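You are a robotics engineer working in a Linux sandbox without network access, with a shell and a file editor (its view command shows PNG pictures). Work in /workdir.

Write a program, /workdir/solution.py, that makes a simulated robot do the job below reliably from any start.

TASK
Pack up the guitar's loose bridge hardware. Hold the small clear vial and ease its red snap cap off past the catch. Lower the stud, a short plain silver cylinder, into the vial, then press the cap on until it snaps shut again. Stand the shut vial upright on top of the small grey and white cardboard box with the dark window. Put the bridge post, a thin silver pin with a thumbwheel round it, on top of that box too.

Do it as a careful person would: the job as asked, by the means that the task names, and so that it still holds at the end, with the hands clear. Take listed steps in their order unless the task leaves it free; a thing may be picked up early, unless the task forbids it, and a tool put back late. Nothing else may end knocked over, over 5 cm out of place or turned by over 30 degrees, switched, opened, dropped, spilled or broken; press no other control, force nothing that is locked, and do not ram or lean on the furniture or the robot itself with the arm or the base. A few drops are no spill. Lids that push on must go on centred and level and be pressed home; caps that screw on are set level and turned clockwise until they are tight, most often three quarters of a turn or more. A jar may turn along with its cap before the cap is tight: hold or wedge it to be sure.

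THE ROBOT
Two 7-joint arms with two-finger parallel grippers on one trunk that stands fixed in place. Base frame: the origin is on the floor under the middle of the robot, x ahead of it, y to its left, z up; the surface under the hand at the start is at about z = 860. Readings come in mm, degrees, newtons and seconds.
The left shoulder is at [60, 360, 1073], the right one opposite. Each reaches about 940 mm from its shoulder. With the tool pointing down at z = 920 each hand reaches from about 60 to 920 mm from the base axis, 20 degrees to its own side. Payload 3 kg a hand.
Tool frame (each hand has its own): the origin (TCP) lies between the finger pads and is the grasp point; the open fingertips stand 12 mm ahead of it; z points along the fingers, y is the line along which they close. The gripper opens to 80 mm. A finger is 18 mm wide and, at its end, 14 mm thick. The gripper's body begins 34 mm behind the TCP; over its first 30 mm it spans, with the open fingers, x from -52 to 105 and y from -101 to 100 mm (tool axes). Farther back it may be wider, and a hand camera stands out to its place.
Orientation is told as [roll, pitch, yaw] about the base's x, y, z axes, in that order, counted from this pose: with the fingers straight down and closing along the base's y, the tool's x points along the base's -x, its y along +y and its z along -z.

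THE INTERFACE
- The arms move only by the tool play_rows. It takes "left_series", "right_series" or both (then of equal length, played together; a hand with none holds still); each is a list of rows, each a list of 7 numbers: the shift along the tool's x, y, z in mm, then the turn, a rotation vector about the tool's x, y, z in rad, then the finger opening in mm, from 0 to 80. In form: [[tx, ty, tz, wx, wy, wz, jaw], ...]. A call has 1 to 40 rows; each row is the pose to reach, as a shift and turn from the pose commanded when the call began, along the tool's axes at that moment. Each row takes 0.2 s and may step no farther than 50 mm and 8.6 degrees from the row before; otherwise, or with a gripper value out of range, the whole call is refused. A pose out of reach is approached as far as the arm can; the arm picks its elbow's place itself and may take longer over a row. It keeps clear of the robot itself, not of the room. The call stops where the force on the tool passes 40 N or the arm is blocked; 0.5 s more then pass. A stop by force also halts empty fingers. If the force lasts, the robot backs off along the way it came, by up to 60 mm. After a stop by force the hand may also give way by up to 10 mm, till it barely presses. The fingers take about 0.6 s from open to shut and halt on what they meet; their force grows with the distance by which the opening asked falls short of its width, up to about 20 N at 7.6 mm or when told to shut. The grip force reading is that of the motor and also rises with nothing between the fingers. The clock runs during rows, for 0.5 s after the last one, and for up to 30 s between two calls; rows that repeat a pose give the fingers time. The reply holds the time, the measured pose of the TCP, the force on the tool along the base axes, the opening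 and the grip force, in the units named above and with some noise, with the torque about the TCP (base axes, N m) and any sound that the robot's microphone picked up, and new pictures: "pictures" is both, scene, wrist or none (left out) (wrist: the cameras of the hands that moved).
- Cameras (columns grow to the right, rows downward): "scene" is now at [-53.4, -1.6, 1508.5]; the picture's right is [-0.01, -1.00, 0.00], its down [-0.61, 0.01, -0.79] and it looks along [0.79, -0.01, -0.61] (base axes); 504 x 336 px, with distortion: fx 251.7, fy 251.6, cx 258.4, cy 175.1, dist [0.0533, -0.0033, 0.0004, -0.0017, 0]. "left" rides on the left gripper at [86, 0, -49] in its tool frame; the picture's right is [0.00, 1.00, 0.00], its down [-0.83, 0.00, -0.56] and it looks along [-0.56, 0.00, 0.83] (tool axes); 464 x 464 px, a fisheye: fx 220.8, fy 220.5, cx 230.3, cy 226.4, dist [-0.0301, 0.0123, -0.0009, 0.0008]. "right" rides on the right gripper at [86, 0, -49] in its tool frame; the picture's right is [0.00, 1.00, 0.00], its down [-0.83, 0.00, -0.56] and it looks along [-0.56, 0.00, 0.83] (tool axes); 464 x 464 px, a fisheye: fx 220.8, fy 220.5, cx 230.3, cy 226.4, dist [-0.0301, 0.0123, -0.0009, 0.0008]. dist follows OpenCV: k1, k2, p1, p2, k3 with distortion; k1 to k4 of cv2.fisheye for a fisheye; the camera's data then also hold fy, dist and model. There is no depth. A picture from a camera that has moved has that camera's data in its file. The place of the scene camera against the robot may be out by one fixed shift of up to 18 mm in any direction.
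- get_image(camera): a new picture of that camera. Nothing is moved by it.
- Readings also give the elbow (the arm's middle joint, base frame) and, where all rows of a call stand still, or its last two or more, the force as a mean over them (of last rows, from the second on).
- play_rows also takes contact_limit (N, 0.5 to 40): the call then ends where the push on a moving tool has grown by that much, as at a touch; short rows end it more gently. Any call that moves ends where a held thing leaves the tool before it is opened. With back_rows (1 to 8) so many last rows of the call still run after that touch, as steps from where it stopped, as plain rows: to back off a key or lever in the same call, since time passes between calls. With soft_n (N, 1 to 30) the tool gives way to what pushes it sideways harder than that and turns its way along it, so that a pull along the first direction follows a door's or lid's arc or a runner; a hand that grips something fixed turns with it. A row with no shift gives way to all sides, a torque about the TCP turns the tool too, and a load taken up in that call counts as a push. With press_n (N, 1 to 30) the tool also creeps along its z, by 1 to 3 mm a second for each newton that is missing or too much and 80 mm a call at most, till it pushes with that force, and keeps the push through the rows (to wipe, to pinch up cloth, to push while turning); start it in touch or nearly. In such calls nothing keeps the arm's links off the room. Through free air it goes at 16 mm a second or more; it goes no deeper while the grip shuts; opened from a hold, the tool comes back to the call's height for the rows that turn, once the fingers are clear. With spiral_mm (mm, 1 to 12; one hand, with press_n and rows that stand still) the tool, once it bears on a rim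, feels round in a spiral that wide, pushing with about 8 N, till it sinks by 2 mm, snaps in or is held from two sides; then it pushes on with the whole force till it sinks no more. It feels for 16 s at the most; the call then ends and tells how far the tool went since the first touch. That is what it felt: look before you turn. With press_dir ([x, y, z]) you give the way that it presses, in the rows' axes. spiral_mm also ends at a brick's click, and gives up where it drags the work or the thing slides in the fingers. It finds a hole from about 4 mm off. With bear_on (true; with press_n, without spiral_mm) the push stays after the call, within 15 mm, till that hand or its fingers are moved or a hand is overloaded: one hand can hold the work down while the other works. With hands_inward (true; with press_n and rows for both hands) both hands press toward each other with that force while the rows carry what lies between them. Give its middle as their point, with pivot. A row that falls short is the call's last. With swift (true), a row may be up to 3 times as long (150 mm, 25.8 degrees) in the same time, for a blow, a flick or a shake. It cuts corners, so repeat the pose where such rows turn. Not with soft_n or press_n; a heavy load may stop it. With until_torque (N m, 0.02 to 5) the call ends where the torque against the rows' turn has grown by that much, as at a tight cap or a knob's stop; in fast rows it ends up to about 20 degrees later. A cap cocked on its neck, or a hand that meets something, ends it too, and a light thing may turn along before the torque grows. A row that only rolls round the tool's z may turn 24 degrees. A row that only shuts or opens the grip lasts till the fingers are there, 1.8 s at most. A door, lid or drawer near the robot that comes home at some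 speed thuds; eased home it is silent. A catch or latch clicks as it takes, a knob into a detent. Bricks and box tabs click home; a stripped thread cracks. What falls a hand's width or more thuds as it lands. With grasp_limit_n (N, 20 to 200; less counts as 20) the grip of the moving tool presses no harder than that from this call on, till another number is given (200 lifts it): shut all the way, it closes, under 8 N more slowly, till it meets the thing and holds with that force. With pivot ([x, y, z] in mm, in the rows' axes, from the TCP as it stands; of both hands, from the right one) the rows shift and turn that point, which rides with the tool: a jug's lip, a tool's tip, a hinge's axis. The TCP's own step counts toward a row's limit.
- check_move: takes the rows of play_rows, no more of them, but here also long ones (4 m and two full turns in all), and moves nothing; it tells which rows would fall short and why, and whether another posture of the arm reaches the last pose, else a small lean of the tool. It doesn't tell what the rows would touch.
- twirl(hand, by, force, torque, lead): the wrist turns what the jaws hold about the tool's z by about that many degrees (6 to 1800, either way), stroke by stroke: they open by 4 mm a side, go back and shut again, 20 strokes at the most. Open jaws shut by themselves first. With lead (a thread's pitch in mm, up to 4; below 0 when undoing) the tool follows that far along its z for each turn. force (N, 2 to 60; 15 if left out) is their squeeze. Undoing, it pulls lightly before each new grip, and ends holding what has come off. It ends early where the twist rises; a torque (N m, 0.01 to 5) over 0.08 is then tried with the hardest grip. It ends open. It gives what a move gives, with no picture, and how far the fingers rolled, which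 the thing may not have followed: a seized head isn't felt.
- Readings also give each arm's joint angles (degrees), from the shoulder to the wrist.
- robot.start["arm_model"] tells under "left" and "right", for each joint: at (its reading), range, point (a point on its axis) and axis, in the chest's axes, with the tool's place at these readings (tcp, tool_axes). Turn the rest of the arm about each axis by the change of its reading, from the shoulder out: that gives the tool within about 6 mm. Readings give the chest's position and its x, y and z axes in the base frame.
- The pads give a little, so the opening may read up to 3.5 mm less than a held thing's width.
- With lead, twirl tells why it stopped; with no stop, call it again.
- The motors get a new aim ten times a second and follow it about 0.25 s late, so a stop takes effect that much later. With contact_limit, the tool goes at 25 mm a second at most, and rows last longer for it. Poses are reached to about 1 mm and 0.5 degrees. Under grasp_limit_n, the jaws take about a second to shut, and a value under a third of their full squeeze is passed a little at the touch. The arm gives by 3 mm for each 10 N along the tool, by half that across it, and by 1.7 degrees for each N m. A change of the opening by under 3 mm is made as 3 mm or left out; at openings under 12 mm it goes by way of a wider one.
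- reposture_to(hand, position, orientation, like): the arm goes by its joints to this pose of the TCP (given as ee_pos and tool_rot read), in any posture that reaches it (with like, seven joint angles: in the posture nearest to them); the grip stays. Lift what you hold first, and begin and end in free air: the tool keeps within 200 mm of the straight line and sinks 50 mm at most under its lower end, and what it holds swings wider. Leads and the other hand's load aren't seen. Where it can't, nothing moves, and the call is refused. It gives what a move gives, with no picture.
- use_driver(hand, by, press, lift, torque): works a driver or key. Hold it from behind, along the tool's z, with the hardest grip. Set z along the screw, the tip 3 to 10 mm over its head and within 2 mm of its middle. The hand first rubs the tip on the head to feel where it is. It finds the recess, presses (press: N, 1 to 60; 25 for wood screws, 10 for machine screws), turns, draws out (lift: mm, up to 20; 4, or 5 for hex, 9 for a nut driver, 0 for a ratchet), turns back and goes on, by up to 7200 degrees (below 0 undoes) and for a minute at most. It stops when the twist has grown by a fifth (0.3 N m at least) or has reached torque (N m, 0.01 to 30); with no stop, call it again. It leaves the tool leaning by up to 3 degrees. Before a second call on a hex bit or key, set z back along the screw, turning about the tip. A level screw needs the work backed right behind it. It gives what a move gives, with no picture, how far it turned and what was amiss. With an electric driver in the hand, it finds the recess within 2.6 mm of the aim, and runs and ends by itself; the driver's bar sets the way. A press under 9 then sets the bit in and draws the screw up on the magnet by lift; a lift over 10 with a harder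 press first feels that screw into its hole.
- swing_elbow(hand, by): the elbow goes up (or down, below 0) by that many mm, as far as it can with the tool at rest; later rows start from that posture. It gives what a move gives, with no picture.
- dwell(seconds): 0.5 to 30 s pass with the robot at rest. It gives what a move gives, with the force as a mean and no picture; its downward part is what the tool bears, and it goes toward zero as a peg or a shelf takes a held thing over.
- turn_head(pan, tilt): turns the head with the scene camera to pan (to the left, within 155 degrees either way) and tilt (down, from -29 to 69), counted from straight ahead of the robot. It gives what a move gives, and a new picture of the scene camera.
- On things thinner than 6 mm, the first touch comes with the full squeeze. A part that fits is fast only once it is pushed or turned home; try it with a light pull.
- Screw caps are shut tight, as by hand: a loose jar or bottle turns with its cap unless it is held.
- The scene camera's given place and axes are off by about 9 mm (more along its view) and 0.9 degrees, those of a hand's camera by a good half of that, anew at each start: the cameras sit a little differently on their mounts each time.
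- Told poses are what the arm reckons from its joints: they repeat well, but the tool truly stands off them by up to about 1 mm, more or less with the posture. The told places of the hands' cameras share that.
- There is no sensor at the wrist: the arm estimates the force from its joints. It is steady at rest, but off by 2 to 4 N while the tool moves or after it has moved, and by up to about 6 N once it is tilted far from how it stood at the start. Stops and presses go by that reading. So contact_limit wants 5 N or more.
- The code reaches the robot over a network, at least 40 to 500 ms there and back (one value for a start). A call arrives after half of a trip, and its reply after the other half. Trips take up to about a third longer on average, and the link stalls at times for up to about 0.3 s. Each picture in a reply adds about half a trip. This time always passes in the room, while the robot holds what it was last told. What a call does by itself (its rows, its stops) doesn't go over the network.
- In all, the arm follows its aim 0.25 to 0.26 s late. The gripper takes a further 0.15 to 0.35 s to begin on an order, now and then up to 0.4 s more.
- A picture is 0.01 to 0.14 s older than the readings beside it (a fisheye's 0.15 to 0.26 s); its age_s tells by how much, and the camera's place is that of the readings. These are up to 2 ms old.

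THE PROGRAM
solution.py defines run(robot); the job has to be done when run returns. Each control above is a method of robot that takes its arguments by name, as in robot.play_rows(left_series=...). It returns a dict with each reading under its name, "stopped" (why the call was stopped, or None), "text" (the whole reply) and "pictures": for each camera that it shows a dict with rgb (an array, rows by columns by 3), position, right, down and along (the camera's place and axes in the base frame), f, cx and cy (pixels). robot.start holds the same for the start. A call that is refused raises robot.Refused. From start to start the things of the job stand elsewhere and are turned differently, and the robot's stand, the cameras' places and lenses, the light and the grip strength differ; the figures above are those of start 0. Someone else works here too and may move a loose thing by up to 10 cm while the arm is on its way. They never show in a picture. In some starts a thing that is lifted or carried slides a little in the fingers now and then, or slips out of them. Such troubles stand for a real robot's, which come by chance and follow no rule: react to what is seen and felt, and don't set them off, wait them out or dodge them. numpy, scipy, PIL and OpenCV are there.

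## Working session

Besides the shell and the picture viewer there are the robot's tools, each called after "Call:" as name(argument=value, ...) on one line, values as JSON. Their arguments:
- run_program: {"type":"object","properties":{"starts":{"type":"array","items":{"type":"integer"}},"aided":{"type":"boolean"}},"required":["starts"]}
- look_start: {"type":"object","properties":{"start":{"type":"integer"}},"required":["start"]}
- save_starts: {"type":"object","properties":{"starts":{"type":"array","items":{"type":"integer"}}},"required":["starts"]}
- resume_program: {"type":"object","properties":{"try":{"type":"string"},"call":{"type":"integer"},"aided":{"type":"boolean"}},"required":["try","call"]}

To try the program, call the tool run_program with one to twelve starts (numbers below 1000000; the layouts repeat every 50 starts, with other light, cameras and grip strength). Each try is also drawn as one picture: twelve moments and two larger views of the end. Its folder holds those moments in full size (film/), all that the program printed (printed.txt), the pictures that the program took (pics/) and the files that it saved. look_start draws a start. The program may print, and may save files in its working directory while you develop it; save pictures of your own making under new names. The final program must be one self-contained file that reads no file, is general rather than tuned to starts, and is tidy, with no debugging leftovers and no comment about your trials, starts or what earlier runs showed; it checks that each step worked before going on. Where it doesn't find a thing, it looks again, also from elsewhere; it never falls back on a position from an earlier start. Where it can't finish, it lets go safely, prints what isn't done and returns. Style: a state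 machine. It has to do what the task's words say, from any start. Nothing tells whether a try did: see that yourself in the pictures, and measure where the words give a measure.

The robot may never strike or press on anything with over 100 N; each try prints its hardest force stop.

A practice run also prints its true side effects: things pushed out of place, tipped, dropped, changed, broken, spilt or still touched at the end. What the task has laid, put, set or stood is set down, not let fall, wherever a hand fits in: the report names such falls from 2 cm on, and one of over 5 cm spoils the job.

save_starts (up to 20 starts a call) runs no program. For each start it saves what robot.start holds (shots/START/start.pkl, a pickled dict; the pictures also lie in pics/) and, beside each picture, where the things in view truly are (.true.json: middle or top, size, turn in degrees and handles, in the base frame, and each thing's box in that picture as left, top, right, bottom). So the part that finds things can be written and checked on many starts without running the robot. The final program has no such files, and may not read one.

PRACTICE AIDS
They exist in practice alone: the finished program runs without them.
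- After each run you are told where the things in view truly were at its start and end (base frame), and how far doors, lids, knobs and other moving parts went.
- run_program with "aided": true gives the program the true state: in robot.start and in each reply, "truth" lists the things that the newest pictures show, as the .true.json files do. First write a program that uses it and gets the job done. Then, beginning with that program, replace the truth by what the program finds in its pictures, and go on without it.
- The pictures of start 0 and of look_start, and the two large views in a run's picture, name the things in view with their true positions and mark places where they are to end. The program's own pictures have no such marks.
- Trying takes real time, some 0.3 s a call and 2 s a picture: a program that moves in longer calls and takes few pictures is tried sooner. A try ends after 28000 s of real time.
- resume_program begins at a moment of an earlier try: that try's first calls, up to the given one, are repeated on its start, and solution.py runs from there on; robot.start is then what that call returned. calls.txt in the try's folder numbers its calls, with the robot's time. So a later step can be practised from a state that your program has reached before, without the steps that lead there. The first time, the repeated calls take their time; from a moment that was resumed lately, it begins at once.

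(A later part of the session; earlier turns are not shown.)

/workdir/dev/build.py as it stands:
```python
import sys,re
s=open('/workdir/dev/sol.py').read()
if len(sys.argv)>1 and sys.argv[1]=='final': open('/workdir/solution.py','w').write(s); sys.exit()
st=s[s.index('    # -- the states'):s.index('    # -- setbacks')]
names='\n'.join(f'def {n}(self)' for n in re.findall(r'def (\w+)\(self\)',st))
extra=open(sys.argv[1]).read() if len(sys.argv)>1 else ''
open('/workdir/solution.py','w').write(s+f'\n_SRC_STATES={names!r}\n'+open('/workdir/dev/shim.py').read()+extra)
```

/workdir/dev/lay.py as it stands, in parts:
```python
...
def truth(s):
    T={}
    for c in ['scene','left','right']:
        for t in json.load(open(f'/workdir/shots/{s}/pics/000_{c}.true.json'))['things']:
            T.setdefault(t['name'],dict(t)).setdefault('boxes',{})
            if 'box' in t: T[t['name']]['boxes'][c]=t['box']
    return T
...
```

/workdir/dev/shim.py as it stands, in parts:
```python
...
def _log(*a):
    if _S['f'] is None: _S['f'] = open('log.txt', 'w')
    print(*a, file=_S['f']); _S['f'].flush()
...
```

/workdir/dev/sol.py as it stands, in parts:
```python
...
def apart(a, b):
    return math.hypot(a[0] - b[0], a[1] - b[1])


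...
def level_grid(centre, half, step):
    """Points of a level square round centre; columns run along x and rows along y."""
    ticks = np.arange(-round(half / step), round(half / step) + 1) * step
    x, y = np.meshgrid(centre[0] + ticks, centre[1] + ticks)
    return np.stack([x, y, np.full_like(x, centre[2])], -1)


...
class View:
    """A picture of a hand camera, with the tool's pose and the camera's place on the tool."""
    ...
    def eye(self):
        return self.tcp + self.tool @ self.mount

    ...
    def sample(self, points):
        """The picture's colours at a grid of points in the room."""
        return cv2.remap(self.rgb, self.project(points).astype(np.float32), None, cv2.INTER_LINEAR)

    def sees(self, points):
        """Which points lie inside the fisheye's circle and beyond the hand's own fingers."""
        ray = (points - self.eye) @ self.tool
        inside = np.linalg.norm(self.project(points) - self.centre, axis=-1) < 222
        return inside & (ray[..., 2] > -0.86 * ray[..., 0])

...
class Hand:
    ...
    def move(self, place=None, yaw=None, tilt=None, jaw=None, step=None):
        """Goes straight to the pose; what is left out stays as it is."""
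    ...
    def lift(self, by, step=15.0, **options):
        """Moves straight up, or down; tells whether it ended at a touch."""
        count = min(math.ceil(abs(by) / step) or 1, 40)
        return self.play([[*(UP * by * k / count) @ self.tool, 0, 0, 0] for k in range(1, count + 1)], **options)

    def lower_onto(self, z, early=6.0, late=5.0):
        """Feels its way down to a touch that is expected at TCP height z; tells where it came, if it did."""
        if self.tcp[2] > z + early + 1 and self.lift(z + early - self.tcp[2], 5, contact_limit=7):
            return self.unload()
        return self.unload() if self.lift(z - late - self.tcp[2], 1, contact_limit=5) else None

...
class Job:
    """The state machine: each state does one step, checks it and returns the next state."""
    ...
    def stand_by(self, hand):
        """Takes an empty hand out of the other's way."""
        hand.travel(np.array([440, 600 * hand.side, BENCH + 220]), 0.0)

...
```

```bash
cd /workdir/dev; cat > dv2.py <<'E'
import pickle,glob,sys,importlib,numpy as np,cv2
sys.path.insert(0,'/workdir/dev')
import sol; from sol import *
def load(f):
    p=pickle.load(open(f,'rb')); v=View(p,p['p'],p['R'],p['gap'],p['mount']); v.truth={x['name']:x for x in p.get('truth') or []}; return v
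def top(v,c,half,step,z=860):
    g=level_grid(np.array([c[0],c[1],z],float),half,step); im=v.sample(g)*v.sees(g)[...,None]
    return np.ascontiguousarray(im.transpose(1,0,2)[::-1,::-1,::-1]).clip(0,255).astype(np.uint8)  # x up, y left
def px(p,c,half,step): return int((c[1]+half-p[1])/step),int((c[0]+half-p[0])/step)
E
python3 - <<'E'
from dv2 import *
c=(640,-100);h=280;st=0.7
out=[]
for f in ('10_park_cap','11_take_stud'):
    v=load(f'/workdir/runs/012_start4/{f}.pkl'); im=top(v,c,h,st*1.25,865)
    for x in range(400,901,100):
        for y in range(-300,101,100):
            cv2.circle(im,px((x,y),c,h,st*1.25),2,(0,255,255),-1)
            if y==100 or x==400: cv2.putText(im,f'{x},{y}',px((x,y),c,h,st*1.25),0,0.4,(0,255,255),1)
    out.append(im)
cv2.imwrite('m.png',np.hstack(out))
E
```

```text
(no output)
```

View /workdir/dev/m.png

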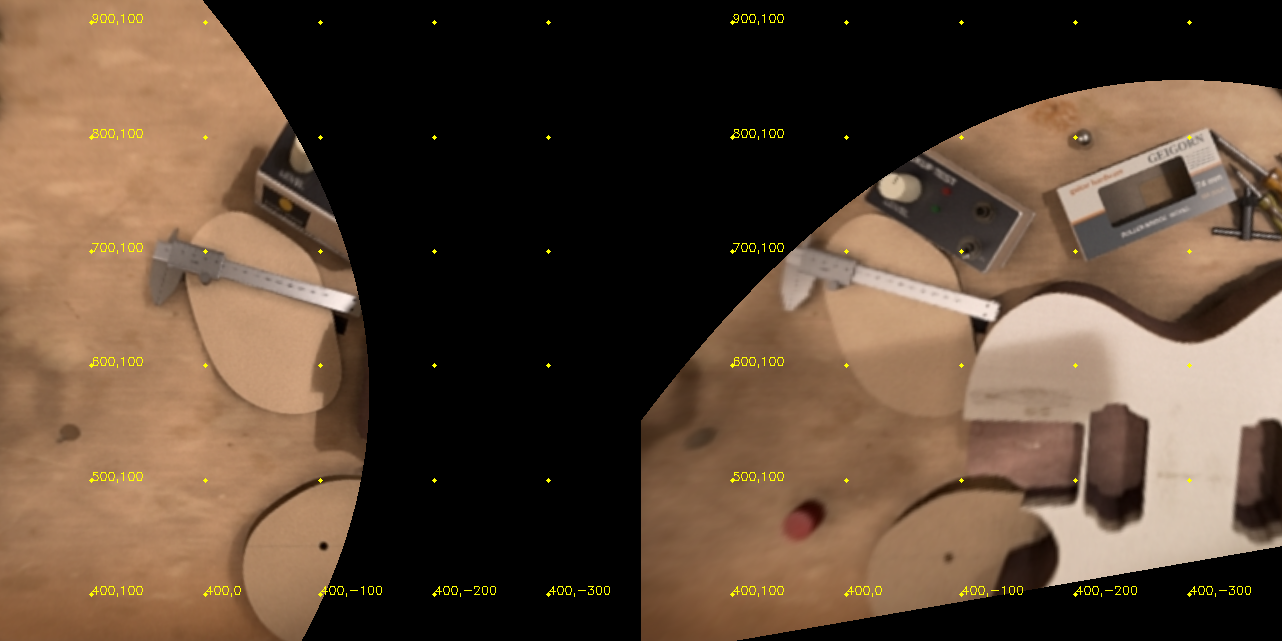

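```bash
cd /workdir; grep -B6 -A4 "slipped" runs/012_start9/log.txt | sed 's/  */ /g' | cut -c1-200;  grep -E "look .*(stand_vial)" runs/012_start9/log.txt | sed 's/  */ /g' | cut -c1-100; grep -c . runs/012_start9/calls.txt; sed -n 114p runs/012_start9/calls.txt | cut -c1-300; cd dev; python3 - <<'E'
from dv2 import *
v=load('/workdir/runs/012_start9/'+sorted(f for f in __import__('os').listdir('/workdir/runs/012_start9') if 'take_vial' in f)[4])
import os
fs=sorted(glob.glob('/workdir/runs/012_start9/*.pkl'))
out=[]
for f in fs[22:]:
    v=load(f); t=v.truth.get('fret wire vial')
    if t and apart(v.eye,t['centre'])<200:
        out.append(cv2.resize(top(v,t['centre'],60,0.5,870),(240,240))); print(f[-18:],v.eye.round())
v=load(fs[7]); out.append(cv2.resize(top(v,(500,50),60,0.5,870),(240,240)))
v=load(fs[6]); out.append(cv2.resize(top(v,(500,50),60,0.5,870),(240,240)))
cv2.imwrite('m.png',np.hstack(out[-5:]))
E
```

```text
 #161 look 22_stand_vial right cap([679.0, -315.0, 1017.0], 4.0, 1)
 locate_box (array([ 750., -310., 893.]), np.float64(293.0))
 #162 t314 r n5 [ 678.2 -313.8 983.8] [ -0.1 0. -175.7] F [ 0.4 -0.9 -0.1] gap 22.2 J7 -176.7 
 #163 t320 r n25 [ 765.1 -345. 984.1] [ 0.2 0. 23.1] F [-0.3 -1. -0.2] gap 22.2 J7 -25.6 
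 #164 t321 r n3 [ 764.9 -345. 966.9] [ 0.2 0. 23.1] F [-0.6 -1. 0. ] gap 22.2 J7 -25.7 
 #165 t322 r n3 [ 764.9 -344.9 952.3] [ 0.2 0. 23.1] F [ 0.1 -1. 0.5] gap 0.0 J7 -25.8 cl stopped in row 3 (right hand): the held thing left the tool; the commanded pose is now the measured one
SETBACK the vial slipped out of the right hand
 #167 t326 r n3 [ 764.8 -344.9 952.3] [ 0.2 0.1 23.1] F [ 0.2 -1. 0.6] gap 45.0 J7 -25.8 
STATE take_vial
 #168 t327 r n2 [ 764.5 -344.7 964.4] [ 0.2 0.1 23.1] F [ 1.6 -0.9 -1.4] gap 45.0 J7 -25.7 
 #169 t329 r n8 [ 790.7 -279.8 1038.7] [-0.4 0.1 68.1] F [ 0.9 -0.5 -1.5] gap 45.0 J7 -62.3 
 #116 look 17_stand_vial right cap([680.0, -314.0, 1023.0], 4.0, 0) vial([553.0, 143.0, 878.0], -59.
 #125 look 18_stand_vial right cap([679.0, -315.0, 1022.0], 4.0, 0)
 #134 look 19_stand_vial right cap([680.0, -316.0, 1023.0], 4.0, 0)
 #143 look 20_stand_vial right cap([680.0, -315.0, 1023.0], 4.0, 1)
 #152 look 21_stand_vial right cap([680.0, -315.0, 1019.0], 4.0, 1)
 #161 look 22_stand_vial right cap([679.0, -315.0, 1017.0], 4.0, 1)
228
114 187.6 s play_rows
9/26_take_vial.pkl [ 465.   17. 1147.]
9/27_take_vial.pkl [ 431.   70. 1146.]
9/28_take_vial.pkl [ 515.  -34. 1145.]
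9/32_take_vial.pkl [ 465.   16. 1147.]
9/33_take_vial.pkl [ 432.   71. 1146.]
9/34_take_vial.pkl [ 515.  -35. 1145.]
9/38_take_vial.pkl [ 467.   17. 1146.]
9/39_take_vial.pkl [ 432.   72. 1146.]
9/40_take_vial.pkl [ 515.  -35. 1146.]
9/44_take_vial.pkl [ 467.   18. 1145.]
9/45_take_vial.pkl [ 432.   71. 1145.]
9/46_take_vial.pkl [ 515.  -34. 1145.]
9/50_take_vial.pkl [ 467.   18. 1144.]
9/51_take_vial.pkl [ 431.   71. 1146.]
9/52_take_vial.pkl [ 515.  -35. 1145.]
```

View /workdir/dev/m.png

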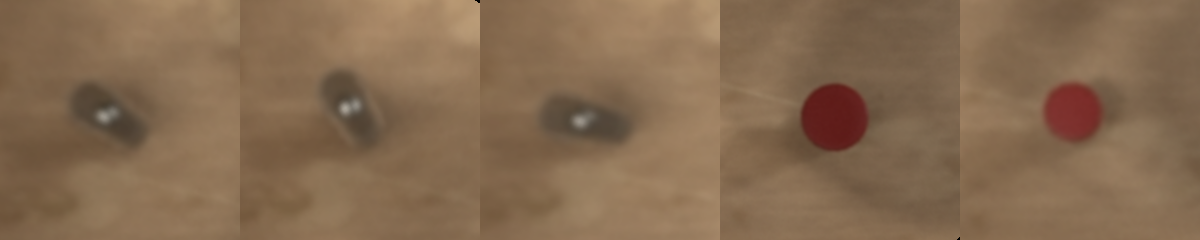

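```bash
cd /workdir; for s in 4 10; do awk '/STATE insert_stud/{f=1} /STATE take_back/{f=0} f' runs/012_start$s/log.txt | sed 's/  */ /g' | cut -c1-130 | grep -E "cl|gap 2[23]|STATE" | grep -vE "^ #[0-9]+ t[0-9]+ r n[0-9]+ \[ ?4" ; grep cap_top_under runs/012_start$s/log.txt | head -1; done; cd dev; python3 - <<'E'
from dv2 import *
out=[]
for f,c in (('010_start0/17_take_stud',(383,28)),('010_start0/19_take_stud',(383,28)),('010_start0/16_take_stud',(383,28)),('012_start7/11_take_cap',(570,47))):
    v=load(f'/workdir/runs/{f}.pkl'); out.append(top(v,c,30,0.25,866))
v=load('/workdir/runs/012_start4/09_open_vial.pkl'); out.append(cv2.resize(v.rgb[200:400,130:330,::-1].astype(np.uint8),(241,241)))
cv2.imwrite('m.png',np.hstack(out))
E
```

```text
STATE insert_stud
 #71 t101 r n2 [ 529.7 169.9 1053.9] [ 0.2 -0.2 89.8] F [ 0.1 -0.3 1.6] gap 13.0 J7 -37.4 cl 
 #72 t104 r n15 [ 529.8 169.9 1039.4] [ 0.2 -0.2 89.8] F [-0.5 0.3 1.3] gap 13.0 J7 -38.0 cl 
STATE take_cap
STATE shut_vial
 #83 t120 r n9 [569.9 43.9 950.2] [-0.2 -0.1 89.8] F [-0.6 0.3 1.5] gap 22.4 J7 -47.6 
 #84 t122 r n9 [ 570.1 45.2 1054.5] [ 0.2 0.2 90.4] F [0. 1.6 0.5] gap 22.4 J7 -49.1 
 #85 t125 r n11 [ 529.9 169.4 1054.4] [-0.3 0.2 90.3] F [1.1 0.3 0.8] gap 22.4 J7 -38.2 
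 #86 t127 r n6 [ 530. 169.5 1049.1] [-0.3 0.2 90.3] F [ 0.3 -0.2 1.4] gap 22.4 J7 -38.1 
 #87 t128 r n2 [ 530.1 169.5 1046.8] [-0.3 0.2 90.3] F [-0.4 0.5 1.6] gap 22.4 J7 -38.1 
 #88 t129 r n2 [ 530. 169.6 1044.7] [-0.3 0.2 90.3] F [-0.8 0.1 1.1] gap 22.4 J7 -38.1 
 #89 t130 r n2 [ 530. 169.6 1042.9] [-0.3 0.2 90.3] F [-0.7 -0.2 3.1] gap 22.4 J7 -38.0 
 #90 t131 r n2 [ 530.1 169.8 1042.4] [-0.4 0.2 90.3] F [-1. -0.6 5.1] gap 22.4 J7 -38.0 
 #91 t132 r n2 [ 530.4 170.4 1041.9] [-0.4 0.1 90.3] F [-1.9 -0.8 7.5] gap 22.4 J7 -38.0 
 #92 t133 r n2 [ 529.9 170. 1041.5] [-0.5 0. 90.3] F [-0.5 0.2 9.6] gap 22.4 J7 -38.0 
 #93 t134 r n2 [ 529.9 170.3 1040.3] [-0.4 0. 90.3] F [-2. 0.6 9.9] gap 22.4 J7 -38.1 heard: snap
 #94 t135 r n3 [ 529.6 170.2 1041.6] [-0.3 0.1 90.3] F [-1. 0.8 4.8] gap 22.4 J7 -38.0 
      cap_top_under 1040.6
STATE insert_stud
 #71 t105 r n2 [ 530.5 171. 1053.3] [ 0.1 0.2 89.9] F [-0.5 2.4 -0.3] gap 13.3 J7 -38.6 cl 
 #72 t108 r n15 [ 530.8 171.1 1038.9] [ 0.1 0.2 89.9] F [-1.8 2.1 0.2] gap 13.3 J7 -38.5 cl 
 #73 t110 r n3 [ 530.9 171.1 1038.5] [ 0.1 0.2 89.9] F [-1.6 1.8 0.3] gap 22.3 J7 -38.5 
 #74 t111 r n2 [ 529.7 170.8 1057.2] [ 0.1 0.2 89.9] F [-1.6 0.6 0. ] gap 22.3 J7 -38.5 
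 #75 t113 r n5 [ 570. 45.5 1057.3] [ 0. 0. 89.5] F [-0.6 1.2 0.3] gap 22.3 J7 -49.2 
STATE take_cap
STATE shut_vial
 #86 t128 r n9 [570.9 45.6 949.5] [-0.1 0. 89.9] F [-1.9 0.2 0.4] gap 22.7 J7 -48.9 
 #87 t130 r n9 [ 569.4 46.6 1053.5] [-0.1 0. 89.9] F [-0.1 0.6 1.2] gap 22.7 J7 -49.4 
 #88 t133 r n11 [ 530.2 170.4 1053.5] [-0.1 0. 89.9] F [-1.7 0.7 0.9] gap 22.7 J7 -38.2 
 #89 t134 r n2 [ 530.4 171.6 1053.3] [ 0.4 0. 89.9] F [-0.9 0.6 0.5] gap 22.7 J7 -38.3 
 #90 t136 r n2 [ 530.3 171.6 1053.2] [-0.1 0. 89.9] F [-1.1 0.5 0.6] gap 22.7 J7 -38.2 
 #91 t136 r n2 [ 530. 170.4 1054.4] [-0.1 0. 89.9] F [-1.2 0.7 -0.1] gap 22.7 J7 -38.2 
 #92 t138 r n6 [ 529.9 170.2 1048. ] [-0.1 0. 89.9] F [-0.7 0.4 0.5] gap 22.7 J7 -38.2 
 #93 t139 r n2 [ 530.1 170.4 1045.9] [-0.1 0. 89.9] F [-0.6 0.8 0.7] gap 22.7 J7 -38.1 
 #94 t140 r n2 [ 530. 170.7 1044.6] [-0.1 -0.1 89.9] F [-1. 2.4 0.7] gap 22.7 J7 -38.1 
 #95 t141 r n2 [ 529.9 170.8 1042.9] [-0.1 -0.1 89.9] F [-1.4 2.5 2.3] gap 22.7 J7 -38.2 
 #96 t142 r n2 [ 529.9 170.7 1042.3] [-0.2 -0.2 89.9] F [-1.3 2.7 5.7] gap 22.7 J7 -38.2 
 #97 t144 r n2 [ 530.2 171.1 1042.1] [-0.2 -0.2 89.9] F [-1.8 2. 7. ] gap 22.7 J7 -38.1 
 #98 t144 r n2 [ 530.3 170.8 1041.5] [-0.2 -0.3 89.9] F [-1.9 2. 9.7] gap 22.7 J7 -38.1 
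 #99 t146 r n2 [ 530.1 171.1 1040.4] [-0.2 -0.4 89.9] F [-2. 2.9 10.2] gap 22.7 J7 -38.1 heard: snap
 #100 t147 r n3 [ 530.2 171.1 1041.7] [-0.2 -0.3 89.9] F [-1.2 3.1 5.3] gap 22.7 J7 -38.1 
      cap_top_under 1039.6
```

View /workdir/dev/m.png

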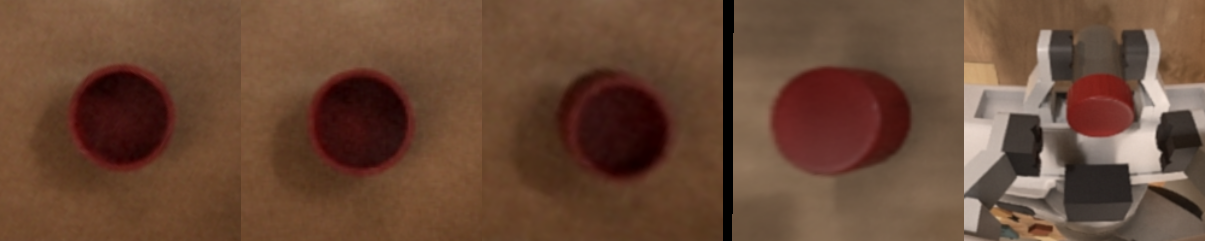

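```bash
cd /workdir/dev; cat > x_tilt.py <<'E'
def run(robot):
    import os
    job=Job(robot); r=job.right; _log(os.getcwd())
    job.stand_by(job.left)
    r.move(np.array([520,200,1000.]),180,0,30)
    for t in (0,35,45,52,60,68,-15,-22,-28,-35,-42):
        try:
            r.move(np.array([520,200,930.]),180,t)
            z=r.lower_onto(873,40 if False else 30,3)
            print(t,None if z is None else round(z-860,1),end='; ')
            r.lift(40)
        except Setback as e: print(t,e)
E
python3 build.py x_tilt.py
```

```text
(no output)
```

Call:
run_program(starts=[0], aided=true)

```text
start 0: the program ran to its end; ended at 122 s after 53 calls; force stops 0; side effects: none; picture: runs/013_start0/film.png
truly, at the start (base frame, mm): fret wire vial middle [500.0, 100.0, 878.0], turned -90.0 degrees; tailpiece stud middle [797.0, -210.0, 868.0], turned -90.0 degrees; bridge box middle [748.0, -262.0, 876.0], turned -68.0 degrees; bridge post middle [601.0, 375.0, 867.0], turned 117.0 degrees; red vial cap middle [500.0, 100.0, 902.0], turned -90.0 degrees; unfinished guitar body middle [548.0, -340.0, 899.0], turned -95.0 degrees; box flap middle [723.0, -203.0, 877.0], turned to -0.0 degrees (shut 0.0, open 150.0); body routing template middle [470.0, -238.0, 868.0], turned -90.0 degrees; test box level knob middle [752.0, -78.0, 903.0], turned to 0.0 degrees (shut 0.0, open 270.0); green pencil middle [609.0, -467.0, 925.0], turned 121.0 degrees; pickup test box middle [739.0, -103.0, 880.0], turned -122.0 degrees; drill chuck key middle [732.0, -351.0, 869.0], turned -180.0 degrees; cavity cover template middle [645.0, -50.0, 862.0], turned -90.0 degrees; vernier caliper middle [662.0, -42.0, 866.0], turned -106.0 degrees; small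 yellow screwdriver middle [743.0, -367.0, 866.0], turned 43.0 degrees; maple headstock veneer middle [695.0, 380.0, 861.0], turned -93.0 degrees
truly, at the end (base frame, mm): fret wire vial middle [505.0, 95.0, 878.0], turned -91.0 degrees; tailpiece stud middle [797.0, -210.0, 868.0], turned -90.0 degrees; bridge box middle [748.0, -262.0, 876.0], turned -68.0 degrees; bridge post middle [601.0, 375.0, 867.0], turned 117.0 degrees; red vial cap middle [505.0, 95.0, 902.0], turned -91.0 degrees; caliper slider middle [684.0, 11.0, 867.0], slid to -0.0 (shut 0.0, open 110.0); maple headstock veneer middle [695.0, 380.0, 861.0], turned -93.0 degrees; middle bench drawer middle [553.0, 400.0, 731.0], slid to 0.0 (shut 0.0, open 340.0); cavity cover template middle [645.0, -50.0, 862.0], turned -90.0 degrees; vernier caliper middle [662.0, -42.0, 866.0], turned -106.0 degrees; black humbucker pickup middle [820.0, 220.0, 869.0], turned -69.0 degrees; slotted rosewood fingerboard middle [675.0, 750.0, 863.0], turned -89.0 degrees; glue brush middle [800.0, 420.0, 867.0], turned -77.0 degrees; test box level knob middle [752.0, -78.0, 903.0], turned to 0.0 degrees (shut 0.0, open 270.0); ceiling spotlight switch middle [348.0, 93.0, 610.0], turned to 28.0 degrees (shut -28.0, open 28.0); pickup test box middle [739.0, -103.0, 880.0], turned -122.0 degrees
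truly, parts that move: box flap turns from 0 (shut) to 150 (open) degrees: -0 at the start, -0 to -0 on the way, -0 at the end; test box level knob turns from 0 (shut) to 270 (open) degrees: 0 at the start, 0 to 0 on the way, 0 at the end; caliper slider slides from 0 (shut) to 110 (open) mm: -0 at the start, -0 to -0 on the way, -0 at the end; middle bench drawer slides from 0 (shut) to 340 (open) mm: 0 at the start, 0 to 0 on the way, 0 at the end; ceiling spotlight switch turns from -28 (shut) to 28 (open) degrees: 28 at the start, 28 to 28 on the way, 28 at the end; bench lamp switch turns from -28 (shut) to 28 (open) degrees: 28 at the start, 28 to 28 on the way, 28 at the end
0 13.6; 35 25.6; 45 26.8; 52 15.5; 60 23.4; 68 32.2; -15 15.1; -22 16.0; -28 16.0; -35 16.1; -42 the right hand fell short of [520. 200. 930. 180. -42.]
```

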